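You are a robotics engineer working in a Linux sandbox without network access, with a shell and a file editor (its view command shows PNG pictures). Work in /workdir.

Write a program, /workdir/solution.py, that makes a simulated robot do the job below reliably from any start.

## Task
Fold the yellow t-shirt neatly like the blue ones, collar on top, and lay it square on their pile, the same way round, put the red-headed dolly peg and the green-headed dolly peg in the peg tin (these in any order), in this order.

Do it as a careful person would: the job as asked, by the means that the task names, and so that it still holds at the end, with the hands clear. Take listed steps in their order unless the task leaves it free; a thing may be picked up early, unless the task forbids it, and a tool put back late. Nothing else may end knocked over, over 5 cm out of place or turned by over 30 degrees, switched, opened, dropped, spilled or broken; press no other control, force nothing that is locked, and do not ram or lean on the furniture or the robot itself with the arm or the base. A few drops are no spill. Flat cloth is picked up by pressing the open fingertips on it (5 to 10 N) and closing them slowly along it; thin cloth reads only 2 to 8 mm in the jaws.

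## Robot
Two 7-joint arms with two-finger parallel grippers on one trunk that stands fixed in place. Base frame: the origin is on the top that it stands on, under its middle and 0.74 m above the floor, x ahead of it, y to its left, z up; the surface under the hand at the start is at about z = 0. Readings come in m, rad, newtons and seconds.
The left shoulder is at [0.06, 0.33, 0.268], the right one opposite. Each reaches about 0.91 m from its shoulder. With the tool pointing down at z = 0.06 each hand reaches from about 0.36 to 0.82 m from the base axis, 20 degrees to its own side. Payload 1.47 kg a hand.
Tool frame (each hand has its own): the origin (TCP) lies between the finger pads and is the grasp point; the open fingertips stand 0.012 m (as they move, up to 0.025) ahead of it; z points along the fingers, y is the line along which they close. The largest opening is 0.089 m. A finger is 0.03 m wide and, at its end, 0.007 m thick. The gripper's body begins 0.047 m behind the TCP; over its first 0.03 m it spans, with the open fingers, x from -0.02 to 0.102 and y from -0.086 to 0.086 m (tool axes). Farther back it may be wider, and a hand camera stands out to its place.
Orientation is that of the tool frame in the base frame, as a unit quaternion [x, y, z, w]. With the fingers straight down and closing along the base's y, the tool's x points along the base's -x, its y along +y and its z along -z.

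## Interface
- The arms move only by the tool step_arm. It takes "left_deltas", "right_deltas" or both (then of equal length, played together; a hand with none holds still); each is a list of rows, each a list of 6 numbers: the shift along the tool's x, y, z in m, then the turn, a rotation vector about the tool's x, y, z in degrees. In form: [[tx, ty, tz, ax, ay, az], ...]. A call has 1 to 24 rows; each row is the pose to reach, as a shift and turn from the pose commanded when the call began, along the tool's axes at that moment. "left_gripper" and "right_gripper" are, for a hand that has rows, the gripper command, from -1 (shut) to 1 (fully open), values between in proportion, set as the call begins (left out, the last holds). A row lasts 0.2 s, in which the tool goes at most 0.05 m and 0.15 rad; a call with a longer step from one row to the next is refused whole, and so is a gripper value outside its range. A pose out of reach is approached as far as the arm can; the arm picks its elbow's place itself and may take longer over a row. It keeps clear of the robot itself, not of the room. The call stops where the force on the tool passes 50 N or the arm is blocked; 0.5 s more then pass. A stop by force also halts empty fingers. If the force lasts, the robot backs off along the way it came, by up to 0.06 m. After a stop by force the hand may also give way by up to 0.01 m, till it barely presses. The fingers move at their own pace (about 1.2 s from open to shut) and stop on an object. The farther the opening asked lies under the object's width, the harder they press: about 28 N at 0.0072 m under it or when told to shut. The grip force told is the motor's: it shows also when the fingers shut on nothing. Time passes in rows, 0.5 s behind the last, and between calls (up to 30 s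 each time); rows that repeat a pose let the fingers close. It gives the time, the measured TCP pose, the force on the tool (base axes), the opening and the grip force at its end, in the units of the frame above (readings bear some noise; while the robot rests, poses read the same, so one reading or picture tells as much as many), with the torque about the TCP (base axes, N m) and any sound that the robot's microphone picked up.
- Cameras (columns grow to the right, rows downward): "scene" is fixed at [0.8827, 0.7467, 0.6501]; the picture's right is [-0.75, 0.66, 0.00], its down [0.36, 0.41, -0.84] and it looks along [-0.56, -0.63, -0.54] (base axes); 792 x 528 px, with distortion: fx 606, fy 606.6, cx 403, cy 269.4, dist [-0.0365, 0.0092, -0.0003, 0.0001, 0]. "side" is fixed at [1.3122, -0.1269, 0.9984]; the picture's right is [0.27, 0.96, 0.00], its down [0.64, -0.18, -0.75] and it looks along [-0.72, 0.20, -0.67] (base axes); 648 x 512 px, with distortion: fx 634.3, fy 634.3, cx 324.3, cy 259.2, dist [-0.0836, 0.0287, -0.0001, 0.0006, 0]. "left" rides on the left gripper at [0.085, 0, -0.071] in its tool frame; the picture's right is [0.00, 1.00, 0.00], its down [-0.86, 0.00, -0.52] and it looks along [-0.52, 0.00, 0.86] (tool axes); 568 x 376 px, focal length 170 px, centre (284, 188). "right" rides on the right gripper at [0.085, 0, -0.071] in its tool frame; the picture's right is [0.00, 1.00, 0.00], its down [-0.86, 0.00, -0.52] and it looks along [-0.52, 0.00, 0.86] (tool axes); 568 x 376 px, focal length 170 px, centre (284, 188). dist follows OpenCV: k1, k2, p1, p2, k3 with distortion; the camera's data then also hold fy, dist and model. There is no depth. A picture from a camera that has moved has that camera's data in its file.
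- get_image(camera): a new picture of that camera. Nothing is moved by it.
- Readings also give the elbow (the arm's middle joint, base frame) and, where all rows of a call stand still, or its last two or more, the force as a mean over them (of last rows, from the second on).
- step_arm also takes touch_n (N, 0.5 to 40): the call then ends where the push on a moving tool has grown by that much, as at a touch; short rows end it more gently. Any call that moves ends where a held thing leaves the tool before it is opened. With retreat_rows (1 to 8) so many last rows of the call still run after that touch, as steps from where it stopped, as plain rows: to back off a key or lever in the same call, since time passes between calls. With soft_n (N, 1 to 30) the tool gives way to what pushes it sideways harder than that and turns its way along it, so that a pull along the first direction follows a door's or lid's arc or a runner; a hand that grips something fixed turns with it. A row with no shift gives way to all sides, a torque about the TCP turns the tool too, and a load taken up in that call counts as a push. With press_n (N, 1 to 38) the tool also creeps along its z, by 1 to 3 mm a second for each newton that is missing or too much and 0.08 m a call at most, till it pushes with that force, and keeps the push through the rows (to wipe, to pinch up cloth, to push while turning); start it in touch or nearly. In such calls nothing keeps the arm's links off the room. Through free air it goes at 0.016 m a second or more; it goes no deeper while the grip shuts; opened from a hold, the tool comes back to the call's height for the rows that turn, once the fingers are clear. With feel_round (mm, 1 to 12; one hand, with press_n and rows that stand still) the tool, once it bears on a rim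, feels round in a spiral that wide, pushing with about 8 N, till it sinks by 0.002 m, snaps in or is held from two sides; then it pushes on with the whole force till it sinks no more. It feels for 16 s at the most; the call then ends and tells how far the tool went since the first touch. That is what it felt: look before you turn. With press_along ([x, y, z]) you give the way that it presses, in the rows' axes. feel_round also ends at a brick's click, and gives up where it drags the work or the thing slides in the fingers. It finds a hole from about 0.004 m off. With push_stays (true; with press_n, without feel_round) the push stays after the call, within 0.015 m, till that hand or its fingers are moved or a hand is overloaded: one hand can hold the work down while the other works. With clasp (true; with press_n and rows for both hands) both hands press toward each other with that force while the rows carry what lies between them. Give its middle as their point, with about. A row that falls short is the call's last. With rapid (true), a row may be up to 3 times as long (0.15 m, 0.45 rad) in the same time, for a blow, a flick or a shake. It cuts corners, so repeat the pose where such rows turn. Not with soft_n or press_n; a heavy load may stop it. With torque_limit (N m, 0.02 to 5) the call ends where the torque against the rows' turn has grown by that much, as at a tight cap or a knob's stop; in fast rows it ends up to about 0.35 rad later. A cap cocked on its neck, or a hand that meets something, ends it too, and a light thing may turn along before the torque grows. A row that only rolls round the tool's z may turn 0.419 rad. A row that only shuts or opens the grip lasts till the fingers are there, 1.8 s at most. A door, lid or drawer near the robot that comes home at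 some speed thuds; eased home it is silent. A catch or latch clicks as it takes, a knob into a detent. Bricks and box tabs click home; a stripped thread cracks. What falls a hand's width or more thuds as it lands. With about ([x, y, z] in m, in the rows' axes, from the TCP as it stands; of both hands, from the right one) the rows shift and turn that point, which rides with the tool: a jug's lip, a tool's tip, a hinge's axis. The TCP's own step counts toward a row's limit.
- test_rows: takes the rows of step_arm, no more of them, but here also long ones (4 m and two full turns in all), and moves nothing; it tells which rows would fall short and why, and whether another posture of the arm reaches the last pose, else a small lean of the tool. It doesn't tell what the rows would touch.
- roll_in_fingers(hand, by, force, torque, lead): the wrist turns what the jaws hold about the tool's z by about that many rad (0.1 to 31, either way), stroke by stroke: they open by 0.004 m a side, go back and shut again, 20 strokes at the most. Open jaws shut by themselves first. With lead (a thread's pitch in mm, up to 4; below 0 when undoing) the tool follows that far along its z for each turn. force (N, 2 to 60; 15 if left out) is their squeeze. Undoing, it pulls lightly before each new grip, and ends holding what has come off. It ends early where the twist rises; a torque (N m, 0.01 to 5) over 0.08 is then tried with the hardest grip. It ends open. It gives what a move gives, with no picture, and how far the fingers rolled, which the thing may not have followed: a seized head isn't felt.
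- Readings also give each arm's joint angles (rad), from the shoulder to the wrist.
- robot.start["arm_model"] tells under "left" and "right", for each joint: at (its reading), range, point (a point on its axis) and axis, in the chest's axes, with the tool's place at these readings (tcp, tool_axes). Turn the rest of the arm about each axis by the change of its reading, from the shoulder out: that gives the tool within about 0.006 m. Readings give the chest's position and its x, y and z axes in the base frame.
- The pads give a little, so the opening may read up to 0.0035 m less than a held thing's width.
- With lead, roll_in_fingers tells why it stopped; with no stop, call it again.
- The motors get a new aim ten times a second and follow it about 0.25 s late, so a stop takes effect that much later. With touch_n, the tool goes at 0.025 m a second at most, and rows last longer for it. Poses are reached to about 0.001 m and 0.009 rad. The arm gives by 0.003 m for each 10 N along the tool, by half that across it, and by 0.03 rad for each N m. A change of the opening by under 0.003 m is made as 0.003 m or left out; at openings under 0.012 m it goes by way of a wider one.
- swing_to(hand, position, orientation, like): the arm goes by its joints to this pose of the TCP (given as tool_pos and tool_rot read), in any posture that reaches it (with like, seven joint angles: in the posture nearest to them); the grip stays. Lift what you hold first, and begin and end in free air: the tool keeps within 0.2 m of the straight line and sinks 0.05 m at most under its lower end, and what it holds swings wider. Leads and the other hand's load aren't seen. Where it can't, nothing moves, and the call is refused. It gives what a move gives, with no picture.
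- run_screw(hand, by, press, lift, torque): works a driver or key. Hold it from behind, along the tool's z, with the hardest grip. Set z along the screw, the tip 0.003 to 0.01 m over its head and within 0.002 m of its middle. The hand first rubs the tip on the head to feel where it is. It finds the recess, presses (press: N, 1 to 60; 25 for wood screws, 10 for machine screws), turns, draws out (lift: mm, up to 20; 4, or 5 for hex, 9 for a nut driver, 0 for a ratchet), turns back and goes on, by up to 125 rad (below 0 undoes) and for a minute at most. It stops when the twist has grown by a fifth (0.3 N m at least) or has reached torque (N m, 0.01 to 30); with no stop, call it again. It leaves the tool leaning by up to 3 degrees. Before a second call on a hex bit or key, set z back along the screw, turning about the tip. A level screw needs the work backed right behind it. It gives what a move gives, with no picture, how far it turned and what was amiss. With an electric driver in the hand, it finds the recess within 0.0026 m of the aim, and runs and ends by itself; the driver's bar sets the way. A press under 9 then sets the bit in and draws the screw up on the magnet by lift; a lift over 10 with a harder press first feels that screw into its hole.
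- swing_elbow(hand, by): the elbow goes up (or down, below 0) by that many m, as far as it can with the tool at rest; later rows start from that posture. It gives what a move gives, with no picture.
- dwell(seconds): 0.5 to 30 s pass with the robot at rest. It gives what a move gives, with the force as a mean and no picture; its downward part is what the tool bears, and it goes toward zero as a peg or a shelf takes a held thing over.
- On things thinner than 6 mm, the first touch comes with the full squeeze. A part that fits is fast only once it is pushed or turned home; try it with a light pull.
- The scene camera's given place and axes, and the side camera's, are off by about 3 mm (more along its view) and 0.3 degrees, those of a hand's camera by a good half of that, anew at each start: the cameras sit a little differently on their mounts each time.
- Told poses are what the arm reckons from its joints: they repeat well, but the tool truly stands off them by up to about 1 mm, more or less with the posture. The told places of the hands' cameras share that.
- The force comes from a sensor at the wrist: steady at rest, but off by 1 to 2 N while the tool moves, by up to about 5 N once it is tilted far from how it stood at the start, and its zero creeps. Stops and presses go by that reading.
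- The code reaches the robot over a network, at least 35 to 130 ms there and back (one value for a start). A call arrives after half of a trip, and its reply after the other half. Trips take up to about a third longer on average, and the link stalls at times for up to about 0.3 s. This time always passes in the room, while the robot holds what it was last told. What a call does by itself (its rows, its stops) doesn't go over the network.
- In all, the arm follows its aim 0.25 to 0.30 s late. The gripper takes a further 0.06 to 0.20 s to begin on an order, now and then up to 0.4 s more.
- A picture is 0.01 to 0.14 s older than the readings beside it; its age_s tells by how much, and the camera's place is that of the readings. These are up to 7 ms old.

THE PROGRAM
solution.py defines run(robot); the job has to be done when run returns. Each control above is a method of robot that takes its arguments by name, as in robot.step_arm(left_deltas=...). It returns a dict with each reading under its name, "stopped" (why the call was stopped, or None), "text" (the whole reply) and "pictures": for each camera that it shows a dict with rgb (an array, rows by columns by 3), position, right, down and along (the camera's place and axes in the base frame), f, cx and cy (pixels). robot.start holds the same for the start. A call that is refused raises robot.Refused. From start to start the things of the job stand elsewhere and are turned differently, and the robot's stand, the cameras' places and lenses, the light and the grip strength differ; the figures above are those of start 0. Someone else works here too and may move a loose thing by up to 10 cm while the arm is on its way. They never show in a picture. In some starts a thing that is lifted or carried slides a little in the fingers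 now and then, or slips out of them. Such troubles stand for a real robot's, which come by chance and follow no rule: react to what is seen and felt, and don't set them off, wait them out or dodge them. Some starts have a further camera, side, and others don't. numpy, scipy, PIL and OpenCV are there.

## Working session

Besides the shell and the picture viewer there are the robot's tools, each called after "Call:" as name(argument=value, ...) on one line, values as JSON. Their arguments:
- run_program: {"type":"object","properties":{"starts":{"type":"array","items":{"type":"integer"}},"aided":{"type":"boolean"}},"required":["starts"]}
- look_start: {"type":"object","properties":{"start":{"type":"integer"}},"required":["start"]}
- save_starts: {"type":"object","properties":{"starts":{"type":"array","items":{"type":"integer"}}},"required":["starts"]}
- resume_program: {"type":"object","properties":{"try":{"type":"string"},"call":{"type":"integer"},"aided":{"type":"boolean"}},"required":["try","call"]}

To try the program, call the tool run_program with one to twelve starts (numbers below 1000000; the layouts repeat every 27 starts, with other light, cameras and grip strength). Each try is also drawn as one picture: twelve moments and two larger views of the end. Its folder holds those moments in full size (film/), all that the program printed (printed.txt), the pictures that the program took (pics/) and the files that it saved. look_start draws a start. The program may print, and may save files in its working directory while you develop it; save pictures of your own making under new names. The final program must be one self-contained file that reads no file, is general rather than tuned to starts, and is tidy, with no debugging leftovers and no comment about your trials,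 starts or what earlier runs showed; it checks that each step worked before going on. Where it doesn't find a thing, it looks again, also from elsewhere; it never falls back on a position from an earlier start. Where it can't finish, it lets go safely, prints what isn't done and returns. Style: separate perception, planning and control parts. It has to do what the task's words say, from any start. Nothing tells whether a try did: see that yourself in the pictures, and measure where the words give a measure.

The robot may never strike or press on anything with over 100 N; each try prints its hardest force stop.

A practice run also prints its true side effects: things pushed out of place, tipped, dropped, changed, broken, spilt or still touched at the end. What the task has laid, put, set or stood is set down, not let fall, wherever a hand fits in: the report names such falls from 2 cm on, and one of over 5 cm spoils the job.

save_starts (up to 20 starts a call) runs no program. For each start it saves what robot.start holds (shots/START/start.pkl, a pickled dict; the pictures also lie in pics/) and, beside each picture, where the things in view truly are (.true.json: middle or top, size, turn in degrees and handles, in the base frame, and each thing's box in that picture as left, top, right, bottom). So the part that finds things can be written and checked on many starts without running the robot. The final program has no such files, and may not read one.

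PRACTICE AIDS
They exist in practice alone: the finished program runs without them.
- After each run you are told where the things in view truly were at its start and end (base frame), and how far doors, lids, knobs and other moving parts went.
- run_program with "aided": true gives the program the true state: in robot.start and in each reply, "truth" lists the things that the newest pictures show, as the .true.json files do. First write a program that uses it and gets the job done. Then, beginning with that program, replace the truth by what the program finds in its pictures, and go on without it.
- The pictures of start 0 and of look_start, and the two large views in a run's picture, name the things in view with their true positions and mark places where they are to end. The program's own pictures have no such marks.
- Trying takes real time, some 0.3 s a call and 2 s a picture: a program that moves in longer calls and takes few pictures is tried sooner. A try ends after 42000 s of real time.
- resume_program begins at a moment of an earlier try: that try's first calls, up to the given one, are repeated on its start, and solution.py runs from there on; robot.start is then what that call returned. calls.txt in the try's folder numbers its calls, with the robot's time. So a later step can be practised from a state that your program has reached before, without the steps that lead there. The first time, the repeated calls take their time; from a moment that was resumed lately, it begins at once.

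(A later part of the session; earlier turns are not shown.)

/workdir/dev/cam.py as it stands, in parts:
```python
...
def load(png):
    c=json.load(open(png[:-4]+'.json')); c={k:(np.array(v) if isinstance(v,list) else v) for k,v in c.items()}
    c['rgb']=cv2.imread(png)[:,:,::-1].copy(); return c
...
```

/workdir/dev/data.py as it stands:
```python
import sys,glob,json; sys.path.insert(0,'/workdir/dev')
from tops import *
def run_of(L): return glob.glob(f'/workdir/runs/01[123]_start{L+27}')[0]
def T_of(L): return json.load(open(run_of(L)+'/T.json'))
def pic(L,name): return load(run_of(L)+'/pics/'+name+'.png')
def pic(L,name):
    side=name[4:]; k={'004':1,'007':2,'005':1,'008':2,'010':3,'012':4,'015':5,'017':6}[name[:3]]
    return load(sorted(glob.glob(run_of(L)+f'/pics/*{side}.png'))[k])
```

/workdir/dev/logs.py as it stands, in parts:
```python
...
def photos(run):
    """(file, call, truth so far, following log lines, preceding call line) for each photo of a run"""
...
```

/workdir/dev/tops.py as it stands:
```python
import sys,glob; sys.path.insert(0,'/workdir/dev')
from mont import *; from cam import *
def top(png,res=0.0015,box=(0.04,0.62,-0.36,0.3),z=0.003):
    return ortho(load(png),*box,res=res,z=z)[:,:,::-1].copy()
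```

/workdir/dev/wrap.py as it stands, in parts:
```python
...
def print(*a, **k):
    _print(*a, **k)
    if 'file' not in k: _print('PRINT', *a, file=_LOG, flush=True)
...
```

```bash
cd /workdir && sed -n 60,130p runs/021_start119/log.txt | cut -c1-260; ls runs/021_start119 runs/021_start119/pics | head -80
```

```text
[2094s t=77.0 c38] lay_by_hem/f/carry_cloth l:[0.51  0.179 0.035] F[-0.2 -0.6  0.3] w3.6 q[0.2 0.3 0.1] r:[ 0.51  -0.093  0.035] F[0.2 0.5 0. ] w3.6 q[ 0.7  0.4 -0.2] 
     truth yellow t-shirt {'centre': [0.303, 0.043, 0.006], 'corners': [[0.162, 0.218, 0.011], [0.176, -0.145, 0.008], [0.526, -0.104, 0.004], [0.53, 0.179, 0.01]], 'own_corners': [[0.53, 0.179, 0.01], [0.526, -0.104, 0.004], [0.217, -0.115, 0.001], [0.223, 0.
   c39 photo scene
[2146s t=79.6 c40] lay_by_hem/release l:[0.51  0.179 0.125] F[ 0.1  0.2 -0.4] w29.6 q[0.2 0.2 0.1] r:[ 0.509 -0.094  0.125] F[-0.2  0.3 -0.3] w29.6 q[ 0.7  0.3 -0.2] 
[2150s t=81.0 c41] look_at_cloth/search/look_from l:[0.35  0.341 0.269] F[0.2 0.1 0.5] w88.4 q[ 0.1 -0.7 -0.1] r:[0.276 0.04  0.359] F[ 0.5  0.  -0.8] w88.8 q[ 1.  -0.3  0.2] 
     truth yellow t-shirt {'centre': [0.303, 0.043, 0.005], 'corners': [[0.162, 0.218, 0.011], [0.175, -0.145, 0.008], [0.529, -0.109, 0.002], [0.529, 0.196, 0.006]], 'own_corners': [[0.529, 0.196, 0.006], [0.529, -0.109, 0.002], [0.217, -0.115, 0.001], [0.223
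   c42 photo right
       find_cloth  cloth area 0.137 hem (0.528 0.046 a1 L0.000 W0.300) body (0.315 0.041 a1 L0.428 W0.300) packet None cpu 0.08
[2174s t=83.8 c43] fold_side/fold/pinch/press l:[ 0.491 -0.094  0.029] F[0.  0.2 0. ] w29.6 q[0.5 0.7 0.3] r:[ 0.203 -0.13   0.031] F[0.3 0.4 0.9] w30.0 q[ 1.  -0.3 -0.1] 
[2214s t=85.0 c44] fold_side/fold/pinch/press/stay l:[ 0.492 -0.096  0.027] F[-1.2  1.4  7. ] w29.6 q[0.5 0.7 0.3] r:[ 0.203 -0.129  0.028] F[-0.7  0.   5.6] w30.4 q[ 1.  -0.3 -0.1] 
[2492s t=90.6 c45] fold_side/fold/pinch/stay l:[ 0.493 -0.096  0.027] F[0.1 1.6 6.5] w3.6 q[0.5 0.7 0.3] r:[ 0.205 -0.128  0.029] F[0.1 1.4 6.8] w4.8 q[ 1.  -0.3 -0.1] 
[2604s t=93.0 c46] fold_side/fold/f/carry_cloth l:[ 0.491 -0.027  0.039] F[-0.3  0.2  0.2] w3.6 q[0.4 0.6 0.3] r:[0.201 0.001 0.04 ] F[0.2 0.  0.6] w4.8 q[1.1 0.  0.1] 
     truth yellow t-shirt {'centre': [0.308, 0.059, 0.007], 'corners': [[0.116, -0.05, 0.006], [0.532, -0.052, 0.004], [0.54, 0.186, 0.01], [0.171, 0.216, 0.011]], 'own_corners': [[0.54, 0.186, 0.01], [0.526, -0.042, 0.018], [0.214, -0.008, 0.009], [0.232, 0.1
   c47 photo scene
[2694s t=96.0 c48] fold_side/fold/release l:[0.49  0.003 0.128] F[-0.3  0.  -0.5] w34.9 q[0.3 0.4 0.3] r:[0.2  0.03 0.13] F[-0.2  0.1  0.1] w34.9 q[ 1.1 -0.1  0.1] 
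[2705s t=98.2 c49] fold_side/look_at_cloth/search/look_from l:[0.351 0.344 0.271] F[0.  0.1 0.1] w88.4 q[ 0.  -0.7 -0. ] r:[0.281 0.046 0.358] F[ 0.4  0.1 -0.2] w88.4 q[ 1.1 -0.2  0.1] 
     truth yellow t-shirt {'centre': [0.308, 0.061, 0.006], 'corners': [[0.116, -0.051, 0.006], [0.531, -0.055, 0.014], [0.54, 0.186, 0.01], [0.171, 0.216, 0.011]], 'own_corners': [[0.54, 0.186, 0.01], [0.529, -0.011, 0.025], [0.215, 0.003, 0.015], [0.232, 0.1
   c50 photo right
       find_cloth  cloth area 0.107 hem (0.535 0.066 a-0 L0.000 W0.241) body (0.322 0.038 a-1 L0.427 W0.241) packet None cpu 0.07
[2756s t=101.7 c51] fold_side/fold/pinch/press l:[0.213 0.211 0.033] F[-0.3  0.4  0.2] w30.0 q[ 0.3 -0.5  0.4] r:[0.5   0.178 0.032] F[0.  0.2 0.1] w30.4 q[0.8 0.9 0. ] 
[2801s t=102.8 c52] fold_side/fold/pinch/press/stay l:[0.213 0.21  0.029] F[-0.3  0.1  6.8] w30.4 q[ 0.3 -0.4  0.4] r:[0.5   0.179 0.027] F[-0.7 -0.8  5.4] w30.4 q[0.8 0.9 0. ] 
[2869s t=104.2 c53] fold_side/fold/pinch/stay l:[0.214 0.209 0.029] F[-0.2 -1.2  6.5] w4.4 q[ 0.3 -0.4  0.4] r:[0.502 0.179 0.027] F[ 0.1 -0.9  5.6] w2.3 q[0.8 0.9 0. ] 
[2983s t=106.8 c54] fold_side/fold/f/carry_cloth l:[0.212 0.071 0.04 ] F[0.3 0.2 0.6] w4.4 q[ 0.3 -0.1  0.7] r:[0.496 0.097 0.04 ] F[-0.1  0.2  0.1] w2.3 q[0.8 0.7 0. ] 
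     truth yellow t-shirt {'centre': [0.31, 0.043, 0.008], 'corners': [[0.129, 0.13, 0.015], [0.12, -0.048, 0.006], [0.537, -0.042, 0.014], [0.538, 0.136, 0.004]], 'own_corners': [[0.531, 0.098, 0.023], [0.532, 0.002, 0.025], [0.219, 0.006, 0.015], [0.236, 0.0
   c55 photo scene
[3089s t=109.9 c56] fold_side/fold/release l:[0.21  0.041 0.13 ] F[ 0.2  0.1 -0.1] w34.4 q[ 0.4 -0.3  0.6] r:[0.496 0.066 0.129] F[-0.3  0.1 -0.3] w35.3 q[0.7 0.5 0. ] 
[3104s t=111.3 c57] fold_side/look_at_cloth/search/look_from l:[0.349 0.388 0.271] F[-0.2  0.   0. ] w88.8 q[-0.  -0.6 -0.2] r:[0.287 0.087 0.36 ] F[ 0.3  0.3 -0.4] w88.8 q[ 1.  -0.1  0.2] 
     truth yellow t-shirt {'centre': [0.31, 0.04, 0.008], 'corners': [[0.129, 0.129, 0.016], [0.12, -0.048, 0.005], [0.537, -0.042, 0.014], [0.538, 0.135, 0.007]], 'own_corners': [[0.535, 0.075, 0.015], [0.532, 0.002, 0.025], [0.221, -0.001, 0.014], [0.238, 0.
   c58 photo right
       find_cloth  cloth area 0.076 hem (0.539 0.047 a0 L0.000 W0.175) body (0.324 0.039 a0 L0.427 W0.175) packet None cpu 0.07
[3135s t=114.7 c59] fold_in_half/pinch/press l:[0.14  0.113 0.029] F[-0.4  0.7  3.4] w34.9 q[ 0.8 -0.4  0.6] r:[ 0.136 -0.031  0.033] F[0.2 0.3 0.4] w34.9 q[ 0.9 -0.1  0.4] 
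[3184s t=115.9 c60] fold_in_half/pinch/press/stay l:[0.14  0.113 0.028] F[0.9 1.3 6.3] w35.3 q[ 0.8 -0.4  0.6] r:[ 0.137 -0.03   0.029] F[ 0.4 -0.6  5.1] w35.3 q[ 0.9 -0.1  0.4] 
[3467s t=121.5 c61] fold_in_half/pinch/stay l:[0.141 0.111 0.029] F[ 0.9 -0.7  7.9] w4.0 q[ 0.8 -0.4  0.6] r:[ 0.138 -0.029  0.03 ] F[0.7 1.1 4.5] w4.0 q[ 0.9 -0.1  0.4] 
[3758s t=126.3 c62] fold_in_half/f/carry_cloth l:[0.657 0.119 0.035] F[-0.1 -0.1  0.1] w3.6 q[0.2 1.  0.2] r:[ 0.657 -0.029  0.035] F[-0.6  0.7  0. ] w3.6 q[ 0.4  1.1 -0. ] 
     truth yellow t-shirt {'centre': [0.542, 0.041, 0.009], 'corners': [[0.428, 0.138, 0.02], [0.426, -0.049, 0.011], [0.646, -0.053, 0.011], [0.647, 0.134, -0.001]], 'own_corners': [[0.563, 0.08, 0.013], [0.554, 0.0, 0.014], [0.573, 0.016, 0.011], [0.589, 0.0
   c63 photo scene
[3858s t=128.7 c64] fold_in_half/release l:[0.687 0.118 0.035] F[0.3 0.2 0.2] w30.4 q[0.2 1.1 0.1] r:[ 0.672 -0.03   0.036] F[-0.4  0.4  0.3] w29.6 q[0.4 1.3 0. ] 
     TEXT right hand out of reach, approached as far as the arm can: row 5 (row 5: the arm is stretched; short by 0.015 m and 0.0 rad)
[3913s t=131.7 c65] look_at_cloth/search/look_from l:[0.351 0.338 0.272] F[0.3 0.  0.1] w88.4 q[-0.1 -0.7  0.1] r:[0.451 0.039 0.272] F[0.5 0.1 0.2] w88.8 q[0.5 0.  0.4] 
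     truth yellow t-shirt {'centre': [0.535, 0.041, -0.001], 'corners': [[0.428, 0.138, 0.021], [0.426, -0.049, 0.011], [0.619, -0.046, -0.068], [0.616, 0.132, -0.08]], 'own_corners': [[0.563, 0.08, 0.013], [0.554, 0.0, 0.014], [0.575, 0.016, 0.01], [0.587, 0.
   c66 photo right
       find_cloth  cloth area 0.032 hem (0.587 0.038 a-0 L0.000 W0.183) body None packet None cpu 0.07
[3922s t=133.5 c67] look_at_cloth/search/look_from l:[0.351 0.338 0.272] F[ 0.1 -0.1  0.2] w88.4 q[-0.1 -0.7  0.1] r:[0.47  0.04  0.275] F[0.5 0.1 0. ] w88.8 q[0.5 0.1 0.4] 
   c68 photo right
       find_cloth  cloth area 0.032 hem (0.588 0.037 a-0 L0.000 W0.182) body None packet None cpu 0.07
PRINT shirt given up Enough('second pass')
[3941s t=137.0 c69] let_go/release l:[0.35  0.339 0.361] F[-0.2 -0.2 -0.1] w34.4 q[-0.1 -0.6  0.1] r:[0.469 0.041 0.364] F[0.3 0.2 0. ] w35.3 q[0.5 0.  0.4] 
[3947s t=138.4 c70] do_pegs/look_into_tin/search/look_from l:[0.338 0.337 0.274] F[-0.1 -0.2  0.1] w88.8 q[-0.1 -1.1  0. ] r:[ 0.351 -0.2    0.27 ] F[0.3 0.  0.3] w88.4 q[ 0.4 -0.5  0. ] 
   c71 photo left
       find_tin  (0.297 0.334 a94 L0.125 W0.085) cpu 0.46
       heads_in_tin  {} cpu 0.02
   c72 photo left
       find_peg red (0.392 0.325 a120 L0.090 W0.016) cpu 0.08
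[3962s t=141.2 c73] do_pegs/stow_peg/pick_peg l:[0.39  0.328 0.121] F[-0.2  0.   0. ] w27.5 q[ 0.2 -0.3 -0.2] r:[ 0.351 -0.2    0.27 ] F[0.1 0.1 0. ] w88.4 q[ 0.4 -0.5  0. ] 
   c74 photo left
       find_peg red (0.390 0.327 a120 L0.090 W0.016) cpu 0.03
[3971s t=142.6 c75] do_pegs/stow_peg/pick_peg l:[0.388 0.329 0.059] F[ 0.2 -0.1 -0.1] w27.5 q[ 0.2 -0.1 -0.2] r:[ 0.351 -0.2    0.27 ] F[0.3 0.  0. ] w88.4 q[ 0.4 -0.5  0. ] 
[3982s t=144.6 c76] do_pegs/stow_peg/pick_peg l:[0.389 0.329 0.033] F[-0.4  0.   1.2] w27.9 q[ 0.2 -0.  -0.2] r:[ 0.351 -0.2    0.27 ] F[0.2 0.  0.1] w88.4 q[ 0.4 -0.5  0. ] stopped in row 1 (left hand): the force on the tool changed by as much as was asked; t
[3992s t=145.9 c77] do_pegs/stow_peg/pick_peg l:[0.389 0.329 0.034] F[ 0.  -0.3  0.2] w16.0 q[ 0.2 -0.  -0.2] r:[ 0.351 -0.2    0.27 ] F[0.1 0.2 0.1] w88.4 q[ 0.4 -0.5  0. ] 
[4001s t=147.1 c78] do_pegs/stow_peg/pick_peg/carry_peg l:[0.389 0.33  0.148] F[0.1 0.2 0.1] w16.0 q[ 0.2 -0.4 -0.2] r:[ 0.351 -0.2    0.27 ] F[ 0.3  0.1 -0.1] w88.4 q[ 0.4 -0.5  0. ] 
[4011s t=148.5 c79] do_pegs/stow_peg/carry_peg l:[0.308 0.338 0.148] F[0.1 0.4 0. ] w16.0 q[ 0.2 -0.7 -0.2] r:[ 0.351 -0.2    0.27 ] F[0.2 0.3 0. ] w88.4 q[ 0.4 -0.5  0. ] 
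[4033s t=151.8 c80] do_pegs/stow_peg/tin_has_stayed l:[0.308 0.338 0.1  ] F[-0.4 -0.1  0.1] w16.0 q[ 0.2 -0.6 -0.3] r:[ 0.351 -0.2    0.27 ] F[ 0.2  0.1 -0.1] w88.4 q[ 0.4 -0.5  0. ] 
     truth red-headed dolly peg {'centre': [0.309, 0.334, 0.083], 'yaw': 94.0, 'tilt': 0}
   c81 photo left
       find_tin  (0.301 0.329 a94 L0.125 W0.085) cpu 0.03
[4054s t=155.4 c82] do_pegs/stow_peg/set_peg_down l:[0.308 0.338 0.038] F[0.1 0.  0.7] w16.0 q[ 0.2 -0.3 -0.3] r:[ 0.351 -0.2    0.27 ] F[0.2 0.1 0. ] w88.4 q[ 0.4 -0.5  0. ] stopped in row 2 (left hand): the force on the tool changed by as much as was asked; 
[4061s t=157.4 c83] do_pegs/stow_peg/set_peg_down/release l:[0.308 0.337 0.128] F[0.2 0.  0.2] w25.2 q[ 0.2 -0.7 -0.3] r:[ 0.351 -0.2    0.27 ] F[ 0.3  0.1 -0.1] w88.4 q[ 0.4 -0.5  0. ] 
[4066s t=159.2 c84] do_pegs/look_into_tin/search/look_from l:[0.339 0.333 0.273] F[ 0.2 -0.1 -0.3] w88.8 q[-0.1 -1.1  0.1] r:[ 0.351 -0.2    0.27 ] F[0.1 0.2 0.1] w88.4 q[ 0.4 -0.5  0. ] 
     truth red-headed dolly peg {'centre': [0.309, 0.333, 0.02], 'yaw': 94.0, 'tilt': 0}
   c85 photo left
       find_tin  (0.297 0.337 a92 L0.125 W0.085) cpu 0.31
runs/021_start119:
calls.txt
film
film.png
log.txt
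pics
printed.txt
solution.py

runs/021_start119/pics:
000_left.json
000_left.png
000_right.json
000_right.png
000_scene.json
000_scene.png
000_side.json
000_side.png
004_left.json
004_left.png
005_right.json
005_right.png
007_left.json
007_left.png
008_left.json
008_left.png
010_right.json
010_right.png
018_scene.json
018_scene.png
022_right.json
022_right.png
028_scene.json
028_scene.png
030_scene.json
030_scene.png
033_scene.json
033_scene.png
036_right.json
036_right.png
043_scene.json
043_scene.png
045_scene.json
045_scene.png
048_scene.json
048_scene.png
051_right.json
051_right.png
058_scene.json
058_scene.png
062_right.json
062_right.png
068_scene.json
068_scene.png
071_right.json
071_right.png
078_scene.json
078_scene.png
081_right.json
081_right.png
084_right.json
084_right.png
087_left.json
087_left.png
088_left.json
088_left.png
091_left.json
091_left.png
099_left.json
099_left.png
103_left.json
103_left.png
104_left.json
104_left.png
107_left.json
107_left.png
115_left.json
115_left.png
119_left.json
119_left.png
```

```bash
cd /workdir && awk '/c8[0-9] /,0' runs/021_start122/log.txt | cut -c1-230 | head -120; cat runs/021_start122/printed.txt
```

```text
   c82 photo left
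       find_cloth  cloth area 0.040 hem (0.636 0.379 a4 L0.000 W0.150) body None packet (0.536 0.397 a-0 L0.221 W0.188) cpu 0.08
[4840s t=160.7 c83] do_pegs/look_into_tin/search/look_from l:[0.497 0.198 0.273] F[0.1 0.5 0. ] w88.9 q[-1.1 -1.   1.1] r:[ 0.35 -0.2   0.27] F[-0.3  0.6 -0.4] w88.4 q[ 2.6  0.8 -2.4] 
   c84 photo left
       find_tin  (0.453 0.199 a86 L0.125 W0.085) cpu 0.44
       heads_in_tin  {} cpu 0.01
   c85 photo left
       find_peg red (0.555 0.171 a-96 L0.090 W0.016) cpu 0.08
[4849s t=163.2 c86] do_pegs/stow_peg/pick_peg l:[0.556 0.168 0.12 ] F[-0.1  0.1  0.2] w27.6 q[-1.8 -0.7  1.9] r:[ 0.35 -0.2   0.27] F[-0.3  0.7 -0.4] w88.4 q[ 2.6  0.8 -2.4] 
   c87 photo left
       find_peg red (0.551 0.169 a-96 L0.090 W0.016) cpu 0.03
[4855s t=165.3 c88] do_pegs/stow_peg/pick_peg l:[0.55  0.166 0.06 ] F[0.  0.1 0.3] w27.6 q[-1.8 -0.8  2. ] r:[ 0.35 -0.2   0.27] F[-0.2  0.8 -0.4] w88.4 q[ 2.6  0.8 -2.4] 
[4861s t=167.4 c89] do_pegs/stow_peg/pick_peg l:[0.55  0.166 0.033] F[-0.3  0.3  1.1] w27.6 q[-1.9 -0.8  2.1] r:[ 0.35 -0.2   0.27] F[-0.4  0.6 -0.3] w88.4 q[ 2.6  0.8 -2.4] stopped in row 1 (left hand): the force on the tool chan
[4866s t=168.8 c90] do_pegs/stow_peg/pick_peg l:[0.55  0.166 0.033] F[0.1 0.4 0.1] w16.1 q[-1.8 -0.8  2.1] r:[ 0.35 -0.2   0.27] F[-0.4  0.8 -0.5] w88.4 q[ 2.6  0.8 -2.4] 
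[4871s t=170.2 c91] do_pegs/stow_peg/pick_peg/carry_peg l:[0.55  0.166 0.148] F[-0.2  0.  -0.3] w16.1 q[-1.7 -0.7  1.8] r:[ 0.35 -0.2   0.27] F[-0.3  0.7 -0.5] w88.4 q[ 2.6  0.8 -2.4] 
[4876s t=171.5 c92] do_pegs/stow_peg/carry_peg l:[0.463 0.202 0.148] F[-0.3  0.4  0.1] w16.1 q[-1.3 -0.6  1.5] r:[ 0.35 -0.2   0.27] F[-0.3  0.6 -0.3] w88.4 q[ 2.6  0.8 -2.4] 
[4886s t=174.1 c93] do_pegs/stow_peg/tin_has_stayed l:[0.465 0.201 0.1  ] F[-0.3 -0.1 -0.2] w16.1 q[-1.4 -0.6  1.7] r:[ 0.35 -0.2   0.27] F[-0.3  0.8 -0.5] w88.4 q[ 2.6  0.8 -2.4] 
     truth red-headed dolly peg {'centre': [0.467, 0.237, 0.083], 'yaw': -93.0, 'tilt': 0}
   c94 photo left
       find_tin  (0.451 0.191 a86 L0.125 W0.085) cpu 0.04
[4894s t=176.1 c95] do_pegs/stow_peg/set_peg_down l:[0.465 0.201 0.078] F[0.  0.2 0. ] w16.1 q[-1.5 -0.6  1.7] r:[ 0.35 -0.2   0.27] F[-0.5  0.7 -0.3] w88.4 q[ 2.6  0.8 -2.4] stopped in row 1 (left hand): the force on the tool cha
[4898s t=177.3 c96] do_pegs/stow_peg/set_peg_down/carry_peg l:[0.465 0.201 0.148] F[-0.2  0.   0. ] w16.1 q[-1.3 -0.6  1.5] r:[ 0.35 -0.2   0.27] F[-0.3  0.7 -0.3] w88.4 q[ 2.6  0.8 -2.4] 
[4905s t=179.0 c97] do_pegs/stow_peg/look_into_tin/search/look_from l:[0.492 0.199 0.273] F[-0.2 -0.5 -0.4] w16.1 q[-1.1 -1.1  1.1] r:[ 0.35 -0.2   0.27] F[-0.3  0.5 -0.4] w88.4 q[ 2.6  0.8 -2.4] 
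     truth red-headed dolly peg {'centre': [0.467, 0.199, 0.246], 'yaw': 1.0, 'tilt': 20}
   c98 photo left
       find_tin  (0.105 0.523 a118 L0.125 W0.085) cpu 0.36
[4912s t=180.5 c99] do_pegs/stow_peg/look_into_tin/search/look_from l:[0.414 0.3   0.359] F[0.1 0.1 0. ] w16.1 q[-1.1 -1.   0.7] r:[ 0.35 -0.2   0.27] F[-0.4  0.5 -0.4] w88.4 q[ 2.6  0.8 -2.4] 
     truth red-headed dolly peg {'centre': [0.384, 0.3, 0.335], 'yaw': 1.0, 'tilt': 12}
   c100 photo left
       find_tin  (0.456 0.199 a86 L0.125 W0.085) cpu 0.44
       heads_in_tin  {} cpu 0.02
[4934s t=185.4 c101] do_pegs/stow_peg/carry_peg l:[0.466 0.201 0.148] F[ 0.  -0.1  0.1] w16.1 q[-1.2 -0.4  1.5] r:[ 0.35 -0.2   0.27] F[-0.5  0.6 -0.4] w88.4 q[ 2.6  0.8 -2.4] 
[4947s t=189.3 c102] do_pegs/stow_peg/set_peg_down l:[0.466 0.201 0.076] F[-0.1  0.   0.1] w16.1 q[-1.6 -0.4  1.9] r:[ 0.35 -0.2   0.27] F[-0.3  0.6 -0.5] w88.4 q[ 2.6  0.8 -2.4] stopped in row 3 (left hand): the force on the tool
[4952s t=190.5 c103] do_pegs/stow_peg/set_peg_down/carry_peg l:[0.467 0.202 0.148] F[-0.1  0.2  0.1] w16.1 q[-1.2 -0.3  1.5] r:[ 0.35 -0.2   0.27] F[-0.4  0.5 -0.4] w88.4 q[ 2.6  0.8 -2.4] 
[4959s t=192.2 c104] do_pegs/stow_peg/look_into_tin/search/look_from l:[0.497 0.199 0.274] F[-0.2  0.   0.1] w16.1 q[-1.  -0.9  1.1] r:[ 0.35 -0.2   0.27] F[-0.4  0.6 -0.5] w88.4 q[ 2.6  0.8 -2.4] 
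     truth red-headed dolly peg {'centre': [0.471, 0.199, 0.248], 'yaw': 1.0, 'tilt': 14}
   c105 photo left
       find_tin  (0.105 0.526 a118 L0.125 W0.085) cpu 0.44
[4967s t=193.9 c106] do_pegs/stow_peg/look_into_tin/search/look_from l:[0.413 0.3   0.358] F[ 0.   0.1 -0.1] w16.1 q[-1.  -0.9  0.7] r:[ 0.35 -0.2   0.27] F[-0.5  0.4 -0.5] w88.4 q[ 2.6  0.8 -2.4] 
     truth red-headed dolly peg {'centre': [0.384, 0.3, 0.336], 'yaw': 1.0, 'tilt': 7}
   c107 photo left
       find_tin  (0.456 0.199 a86 L0.125 W0.085) cpu 0.45
       heads_in_tin  {} cpu 0.01
[4983s t=198.1 c108] do_pegs/stow_peg/carry_peg l:[0.469 0.213 0.148] F[-0.8  0.1 -0.2] w16.1 q[-1.  -0.1  1.3] r:[ 0.35 -0.2   0.27] F[-0.3  0.5 -0.6] w88.4 q[ 2.6  0.8 -2.4] 
[4996s t=202.1 c109] do_pegs/stow_peg/set_peg_down l:[0.468 0.213 0.074] F[ 0.1  0.2 -0.5] w16.1 q[-0.8  0.3  1.1] r:[ 0.35 -0.2   0.27] F[-0.3  0.4 -0.4] w88.4 q[ 2.6  0.8 -2.4] stopped in row 3 (left hand): the force on the tool
[5001s t=203.2 c110] do_pegs/stow_peg/set_peg_down/carry_peg l:[0.468 0.214 0.148] F[-0.1  0.4 -0.4] w16.1 q[-1.  -0.1  1.3] r:[ 0.35  -0.2    0.271] F[-0.3  0.5 -0.4] w88.4 q[ 2.6  0.8 -2.4] 
[5007s t=204.8 c111] do_pegs/stow_peg/look_into_tin/search/look_from l:[0.497 0.199 0.274] F[ 0.   0.4 -0.6] w16.1 q[-0.9 -0.8  1.1] r:[ 0.35 -0.2   0.27] F[-0.2  0.4 -0.4] w88.4 q[ 2.6  0.8 -2.4] 
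     truth red-headed dolly peg {'centre': [0.471, 0.199, 0.249], 'yaw': 1.0, 'tilt': 13}
   c112 photo left
       find_tin  (0.105 0.520 a118 L0.125 W0.085) cpu 0.43
[5018s t=207.2 c113] do_pegs/stow_peg/look_into_tin/search/look_from l:[0.415 0.299 0.359] F[ 0.1  0.4 -0.4] w16.1 q[-0.9 -0.8  0.6] r:[ 0.35 -0.2   0.27] F[-0.1  0.4 -0.2] w88.4 q[ 2.6  0.8 -2.4] 
     truth red-headed dolly peg {'centre': [0.385, 0.299, 0.338], 'yaw': 0.0, 'tilt': 5}
   c114 photo left
       find_tin  (0.456 0.199 a86 L0.125 W0.085) cpu 0.35
       heads_in_tin  {} cpu 0.01
[5034s t=211.9 c115] do_pegs/stow_peg/carry_peg l:[0.467 0.19  0.149] F[-0.2  0.1 -0.2] w16.1 q[-0.7 -0.1  1.1] r:[ 0.35 -0.2   0.27] F[-0.4  0.5 -0.1] w88.4 q[ 2.6  0.8 -2.4] 
[5048s t=216.2 c116] do_pegs/stow_peg/set_peg_down l:[0.466 0.19  0.068] F[-0.2  0.2 -0.5] w16.1 q[-0.7  0.3  1. ] r:[ 0.35 -0.2   0.27] F[-0.3  0.5 -0.2] w88.4 q[ 2.6  0.8 -2.4] stopped in row 3 (left hand): the force on the tool
[5052s t=217.2 c117] do_pegs/stow_peg/set_peg_down/carry_peg l:[0.466 0.19  0.148] F[-0.2  0.6 -0.3] w16.1 q[-0.8 -0.1  1.1] r:[ 0.35  -0.2    0.271] F[-0.2  0.6  0. ] w88.4 q[ 2.6  0.8 -2.4] 
[5058s t=218.9 c118] do_pegs/stow_peg/look_into_tin/search/look_from l:[0.496 0.199 0.274] F[ 0.2  0.2 -0.5] w16.1 q[-0.8 -0.7  1. ] r:[ 0.35 -0.2   0.27] F[-0.3  0.5 -0.2] w88.4 q[ 2.6  0.8 -2.4] 
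     truth red-headed dolly peg {'centre': [0.47, 0.199, 0.251], 'yaw': 0.0, 'tilt': 9}
   c119 photo left
       find_tin  (0.102 0.526 a118 L0.125 W0.085) cpu 0.39
[5064s t=220.5 c120] do_pegs/stow_peg/look_into_tin/search/look_from l:[0.414 0.299 0.358] F[ 0.   0.5 -0.4] w16.1 q[-0.8 -0.8  0.6] r:[ 0.35 -0.2   0.27] F[ 0.2  0.7 -0.1] w88.4 q[ 2.6  0.8 -2.4] 
     truth red-headed dolly peg {'centre': [0.384, 0.3, 0.338], 'yaw': 0.0, 'tilt': 3}
   c121 photo left
       find_tin  (0.456 0.199 a86 L0.125 W0.085) cpu 0.44
       heads_in_tin  {} cpu 0.01
[5079s t=224.5 c122] do_pegs/stow_peg/carry_peg l:[0.468 0.226 0.148] F[-0.3  0.2 -0.1] w16.1 q[-0.5 -0.1  0.8] r:[ 0.35 -0.2   0.27] F[ 0.   0.4 -0.2] w88.4 q[ 2.6  0.8 -2.4] 
[5108s t=228.5 c123] do_pegs/stow_peg/set_peg_down l:[0.468 0.226 0.073] F[-0.1  0.4 -0.2] w16.1 q[-0.6  0.2  0.8] r:[ 0.35 -0.2   0.27] F[ 0.   0.6 -0.1] w88.4 q[ 2.6  0.8 -2.4] stopped in row 3 (left hand): the force on the tool
[5118s t=229.7 c124] do_pegs/stow_peg/set_peg_down/carry_peg l:[0.469 0.225 0.149] F[-0.1  0.5 -0.2] w16.1 q[-0.6 -0.1  0.9] r:[ 0.35 -0.2   0.27] F[0.1 0.5 0. ] w88.4 q[ 2.6  0.8 -2.4] 
[5124s t=231.4 c125] do_pegs/stow_peg/look_into_tin/search/look_from l:[0.496 0.199 0.273] F[ 0.1  0.5 -0.9] w16.1 q[-0.7 -0.6  0.9] r:[ 0.35 -0.2   0.27] F[0.  0.6 0. ] w88.4 q[ 2.6  0.8 -2.4] 
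     truth red-headed dolly peg {'centre': [0.469, 0.199, 0.251], 'yaw': 0.0, 'tilt': 7}
   c126 photo left
       find_tin  (0.102 0.535 a120 L0.125 W0.085) cpu 0.36
[5132s t=232.9 c127] do_pegs/stow_peg/look_into_tin/search/look_from l:[0.414 0.3   0.359] F[-0.1  0.5 -0.1] w16.1 q[-0.7 -0.8  0.5] r:[ 0.35 -0.2   0.27] F[-0.1  0.9 -0.1] w88.4 q[ 2.6  0.8 -2.4] 
     truth red-headed dolly peg {'centre': [0.384, 0.3, 0.34], 'yaw': 1.0, 'tilt': 1}
   c128 photo left
       find_tin  (0.456 0.199 a86 L0.125 W0.085) cpu 0.43
       heads_in_tin  {} cpu 0.01
[5147s t=237.1 c129] do_pegs/stow_peg/carry_peg l:[0.465 0.178 0.148] F[-0.1  0.3 -0.1] w16.1 q[-0.4 -0.   0.8] r:[ 0.35 -0.2   0.27] F[0.1 0.7 0. ] w88.4 q[ 2.6  0.8 -2.4] 
PRINT time cap
time cap
```

```bash
cd /workdir && grep -n "find_pile\|find_room" runs/021_start119/log.txt | cut -c1-200; echo; for d in runs/02[01]_start* runs/017_start*; do echo -n "$d: "; grep "find_pile" $d/log.txt | sed 's/.*find_pile  *//; s/ cpu.*//' | tr '\n' ' '; echo; done; cat dev/wrap.py; cat dev/logs.py; cat dev/lib.py
```

```text
12:       find_pile  (0.341 0.562 a-0 L0.286 W0.188) cpu 0.04

runs/020_start101: (0.494 0.462 a7 L0.231 W0.186) (0.495 0.462 a7 L0.229 W0.189) 
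runs/020_start103: (0.490 0.465 a0 L0.228 W0.186) (0.491 0.467 a-1 L0.225 W0.185) 
runs/020_start105: (0.331 0.504 a3 L0.232 W0.186) (0.329 0.503 a3 L0.227 W0.186) 
runs/020_start106: (0.469 0.462 a2 L0.231 W0.186) (0.470 0.462 a2 L0.229 W0.187) 
runs/020_start81: (0.518 0.512 a3 L0.229 W0.184) (0.520 0.511 a2 L0.228 W0.187) 
runs/020_start86: (0.394 0.455 a4 L0.228 W0.183) (0.395 0.454 a3 L0.225 W0.185) 
runs/020_start90: (0.398 0.451 a2 L0.231 W0.185) (0.398 0.451 a2 L0.228 W0.188) 
runs/020_start92: (0.367 0.561 a-1 L0.237 W0.186) (0.369 0.562 a-1 L0.228 W0.187) 
runs/020_start96: (0.482 0.461 a0 L0.228 W0.186) (0.483 0.462 a-1 L0.227 W0.187) 
runs/020_start97: (0.425 0.555 a5 L0.228 W0.186) 
runs/020_start98: (0.514 0.411 a2 L0.228 W0.185) (0.515 0.410 a2 L0.227 W0.185) 
runs/020_start99: (0.369 0.463 a2 L0.234 W0.184) (0.369 0.463 a2 L0.226 W0.186) 
runs/021_start110: (0.391 0.458 a-2 L0.233 W0.184) (0.393 0.457 a-2 L0.227 W0.187) 
runs/021_start111: (0.521 0.411 a2 L0.234 W0.190) (0.520 0.412 a2 L0.233 W0.191) 
runs/021_start114: (0.366 0.462 a3 L0.233 W0.186) (0.365 0.462 a3 L0.228 W0.186) 
runs/021_start115: (0.563 0.403 a5 L0.228 W0.185) (0.565 0.404 a5 L0.225 W0.185) 
runs/021_start116: (0.507 0.412 a2 L0.228 W0.185) (0.509 0.413 a2 L0.226 W0.186) 
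runs/021_start117: (0.400 0.449 a2 L0.229 W0.185) (0.398 0.449 a2 L0.228 W0.187) 
runs/021_start119: (0.341 0.562 a-0 L0.286 W0.188) 
runs/021_start121: (0.516 0.412 a2 L0.228 W0.186) (0.519 0.412 a2 L0.227 W0.187) 
runs/021_start122: (0.525 0.406 a4 L0.230 W0.187) (0.526 0.403 a4 L0.229 W0.189) 
runs/021_start124: (0.425 0.558 a5 L0.228 W0.185) (0.426 0.558 a5 L0.227 W0.186) 
runs/021_start126: (0.369 0.464 a2 L0.232 W0.185) (0.369 0.464 a2 L0.226 W0.185) 
runs/021_start131: (0.516 0.412 a2 L0.229 W0.185) (0.519 0.412 a2 L0.228 W0.186) 
runs/017_start54: (0.516 0.514 a3 L0.227 W0.184) (0.519 0.514 a3 L0.224 W0.186) 
runs/017_start56: (0.389 0.458 a-2 L0.234 W0.186) (0.390 0.456 a-2 L0.228 W0.186) 
runs/017_start57: (0.516 0.414 a2 L0.228 W0.185) (0.517 0.415 a3 L0.226 W0.187) 
runs/017_start58: (0.515 0.413 a2 L0.228 W0.184) (0.518 0.414 a2 L0.225 W0.186) 
runs/017_start61: (0.565 0.407 a5 L0.231 W0.187) (0.565 0.406 a5 L0.229 W0.189) 
runs/017_start64: (0.432 0.514 a-0 L0.228 W0.184) (0.433 0.515 a-1 L0.224 W0.183) 
runs/017_start67: (0.520 0.411 a2 L0.229 W0.186) (0.520 0.412 a2 L0.229 W0.186) 
runs/017_start70: (0.429 0.558 a5 L0.229 W0.187) (0.429 0.556 a5 L0.228 W0.187) 
runs/017_start72: (0.369 0.463 a2 L0.239 W0.191) (0.369 0.462 a3 L0.231 W0.190) 
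runs/017_start75: (0.518 0.416 a2 L0.230 W0.186) (0.520 0.414 a2 L0.229 W0.187) 
runs/017_start77: (0.517 0.412 a2 L0.228 W0.185) (0.518 0.412 a2 L0.225 W0.186) 
runs/017_start78: (0.330 0.505 a3 L0.231 W0.187) (0.328 0.504 a4 L0.227 W0.187) 


# ------------------------------------------------------------------ development add-on
import time as _time, pickle as _pickle
_LOG = open('log.txt', 'w')
def say(*a): print(*a, file=_LOG, flush=True)
def _things(rep):
    T = rep.get('truth', []); T = T if isinstance(T, list) else T['things']
    out = {}
    for t in T:
        if 'centre' in t and (t['name'] not in out or t['centre'][2] > out[t['name']]['centre'][2]): out[t['name']] = t
    return out
def _fmt(b):
    if isinstance(b, Box): return '(%.3f %.3f a%.0f L%.3f W%.3f)' % (*b.centre, heading(b.axis), b.length, b.width)
    if isinstance(b, Cloth): return 'cloth area %.3f hem %s body %s packet %s' % (b.area, _fmt(_F['find_hem'](b)), _fmt(_F['find_body'](b)), _fmt(_F['find_packet'](b)))
    if isinstance(b, dict): return str({k: np.round(v, 3).tolist() for k, v in b.items()})
    return str(b)
_F = {k: globals()[k] for k in ('find_hem', 'find_body', 'find_packet', 'find_cloth', 'find_pile', 'find_tin', 'find_peg', 'heads_in_tin')}
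def _logged(name):
    def f(*a):
        t = _time.process_time(); r = _F[name](*a); say('      ', name, a[1] if name == 'find_peg' else '', _fmt(r), 'cpu %.2f' % (_time.process_time() - t)); return r
    return f
for _k in ('find_cloth', 'find_pile', 'find_tin', 'find_peg', 'heads_in_tin'): globals()[_k] = _logged(_k)
class Enough(Exception): pass
class Spy:
    def __init__(s, robot):
        s.r = robot; s.start = robot.start; s.Refused = robot.Refused; s.n = 0; s.t0 = _time.time(); s.seen = {}; s.t = 0
    def where(s):
        import sys
        f, out = sys._getframe(2), []
        while f:
            n = f.f_code.co_name
            if not n.startswith(('_', '<')) and n not in ('run', 'achieve', 'do_shirt', 'spread', 'move', 'travel') and 'Job' in str(type(f.f_locals.get('self'))) + ('Job' if 'Arms' in str(type(f.f_locals.get('self'))) else '') and n not in out: out.append(n)
            f = f.f_back
        return '/'.join(out[::-1])
    def log(s, l, w):
        s.n += 1; s.t = l['t']
        say(f"[{_time.time()-s.t0:.0f}s t={l['t']:.1f} c{s.n}] {w}", *[f"{h[0]}:{np.round(l[h+'_tool_pos'],3)} F{np.round(l[h+'_contact_force'],1)} w{l[h+'_width']*1000:.1f} q{np.round(l[h+'_joint angles'][:3],1)}" for h in HANDS], (l['stopped'] or '')[:90])
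        extra = [t for t in l['text'].split('\n') if t and not t.startswith(('left_', 'right_', 'chest', 't:', 'left joints allow', 'right joints allow'))]
        if extra and not l['stopped']: say('     TEXT', ' | '.join(extra)[:400])
        return l
    cap = 1e9
    def step_arm(s, **a):
        if s.t > s.cap: raise Enough()
        return s.log(s.r.step_arm(**a), s.where())
    def swing_to(s, **a): return s.log(s.r.swing_to(**a), 'swing')
    def get_image(s, camera):
        r = s.r.get_image(camera=camera); s.n += 1
        for k, t in _things(r).items():
            d = {q: t[q] for q in ('centre', 'yaw', 'tilt', 'corners', 'own_corners', 'neck', 'lies_open', 'top_z') if q in t}
            d.update({q: t[q] for q in t if q not in d and q not in ('name', 'size', 'box', 'foot_top_z', 'box_px') and 'yellow' in k})
            if d != s.seen.get(k) and any(w in k for w in ('shirt', 'peg')) and 'board' not in k: say('     truth', k, d)
            s.seen[k] = d
        say(f'   c{s.n} photo {camera}')
        return r
def _snap_after(name, cams):
    old = getattr(Arms, name)
    def f(self, *a, **k):
        try: return old(self, *a, **k)
        finally:
            for c in cams:
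                if c in self.robot.start['pictures'] or c == 'scene': self.robot.get_image(camera=c)
    setattr(Arms, name, f)
_print = print
def print(*a, **k):
    _print(*a, **k)
    if 'file' not in k: _print('PRINT', *a, file=_LOG, flush=True)
_run = run
def layout_of(robot):
    c = np.array(_things(robot.start)['yellow t-shirt']['centre'][:2])
    return int(np.linalg.norm(np.array(TINS) - c, axis=1).argmin())
import sys,re,ast; sys.path.insert(0,'/workdir/dev')
from lib import *
def photos(run):
    """(file, call, truth so far, following log lines, preceding call line) for each photo of a run"""
    log=open(run+'/log.txt').read().split('\n'); cnt={}; T={}; out=[]; last=''
    for i,l in enumerate(log):
        m=re.match(r'\s+truth (.*?) (\{.*)',l)
        if m: T[m.group(1)]=ast.literal_eval(m.group(2))
        if l.startswith('['): last=l
        m=re.match(r'\s+c(\d+) photo (\w+)',l)
        if m:
            cam=m.group(2); fs=[f for f in sorted(glob.glob(f'{run}/pics/*_{cam}.png')) if not f.split('/')[-1].startswith('000')]
            k=cnt.get(cam,0); cnt[cam]=k+1
            if k<len(fs): out.append((fs[k],int(m.group(1)),dict(T),log[i+1] if i+1<len(log) else '',last))
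    return out
import sys,time,glob; sys.path.insert(0,'/workdir/dev')
from data import *
VARIANT={'depth':0.022,'turn':-90,'opening':0.03}
exec(''.join(open(f).read() for f in sorted(glob.glob('/workdir/src/[1-5]_*.py'))))
```

```bash
cd /workdir && cat dev/data.py | head -40; cat > tmp/v.py <<'E'
import sys; sys.path.insert(0,'/workdir/dev')
from logs import *
import cv2
def im(f): return cv2.imread(f)
P=photos('runs/021_start119'); f=P[0][0]; print(f)
pic=load(f) if 'load' in globals() else None
a=im(f)
P2=[p for p in photos('runs/021_start122') if p[1] in (94,98,100)]
print([p[0] for p in P2])
b=[im(p[0]) for p in P2]
cv2.imwrite('tmp/a.png',np.vstack([np.hstack([a,b[0]]),np.hstack(b[1:3])]))
E
python3 tmp/v.py
```

```text
import sys,glob,json; sys.path.insert(0,'/workdir/dev')
from tops import *
def run_of(L): return glob.glob(f'/workdir/runs/01[123]_start{L+27}')[0]
def T_of(L): return json.load(open(run_of(L)+'/T.json'))
def pic(L,name): return load(run_of(L)+'/pics/'+name+'.png')
def pic(L,name):
    side=name[4:]; k={'004':1,'007':2,'005':1,'008':2,'010':3,'012':4,'015':5,'017':6}[name[:3]]
    return load(sorted(glob.glob(run_of(L)+f'/pics/*{side}.png'))[k])
runs/021_start119/pics/004_left.png
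['runs/021_start122/pics/111_left.png', 'runs/021_start122/pics/115_left.png', 'runs/021_start122/pics/118_left.png']
```

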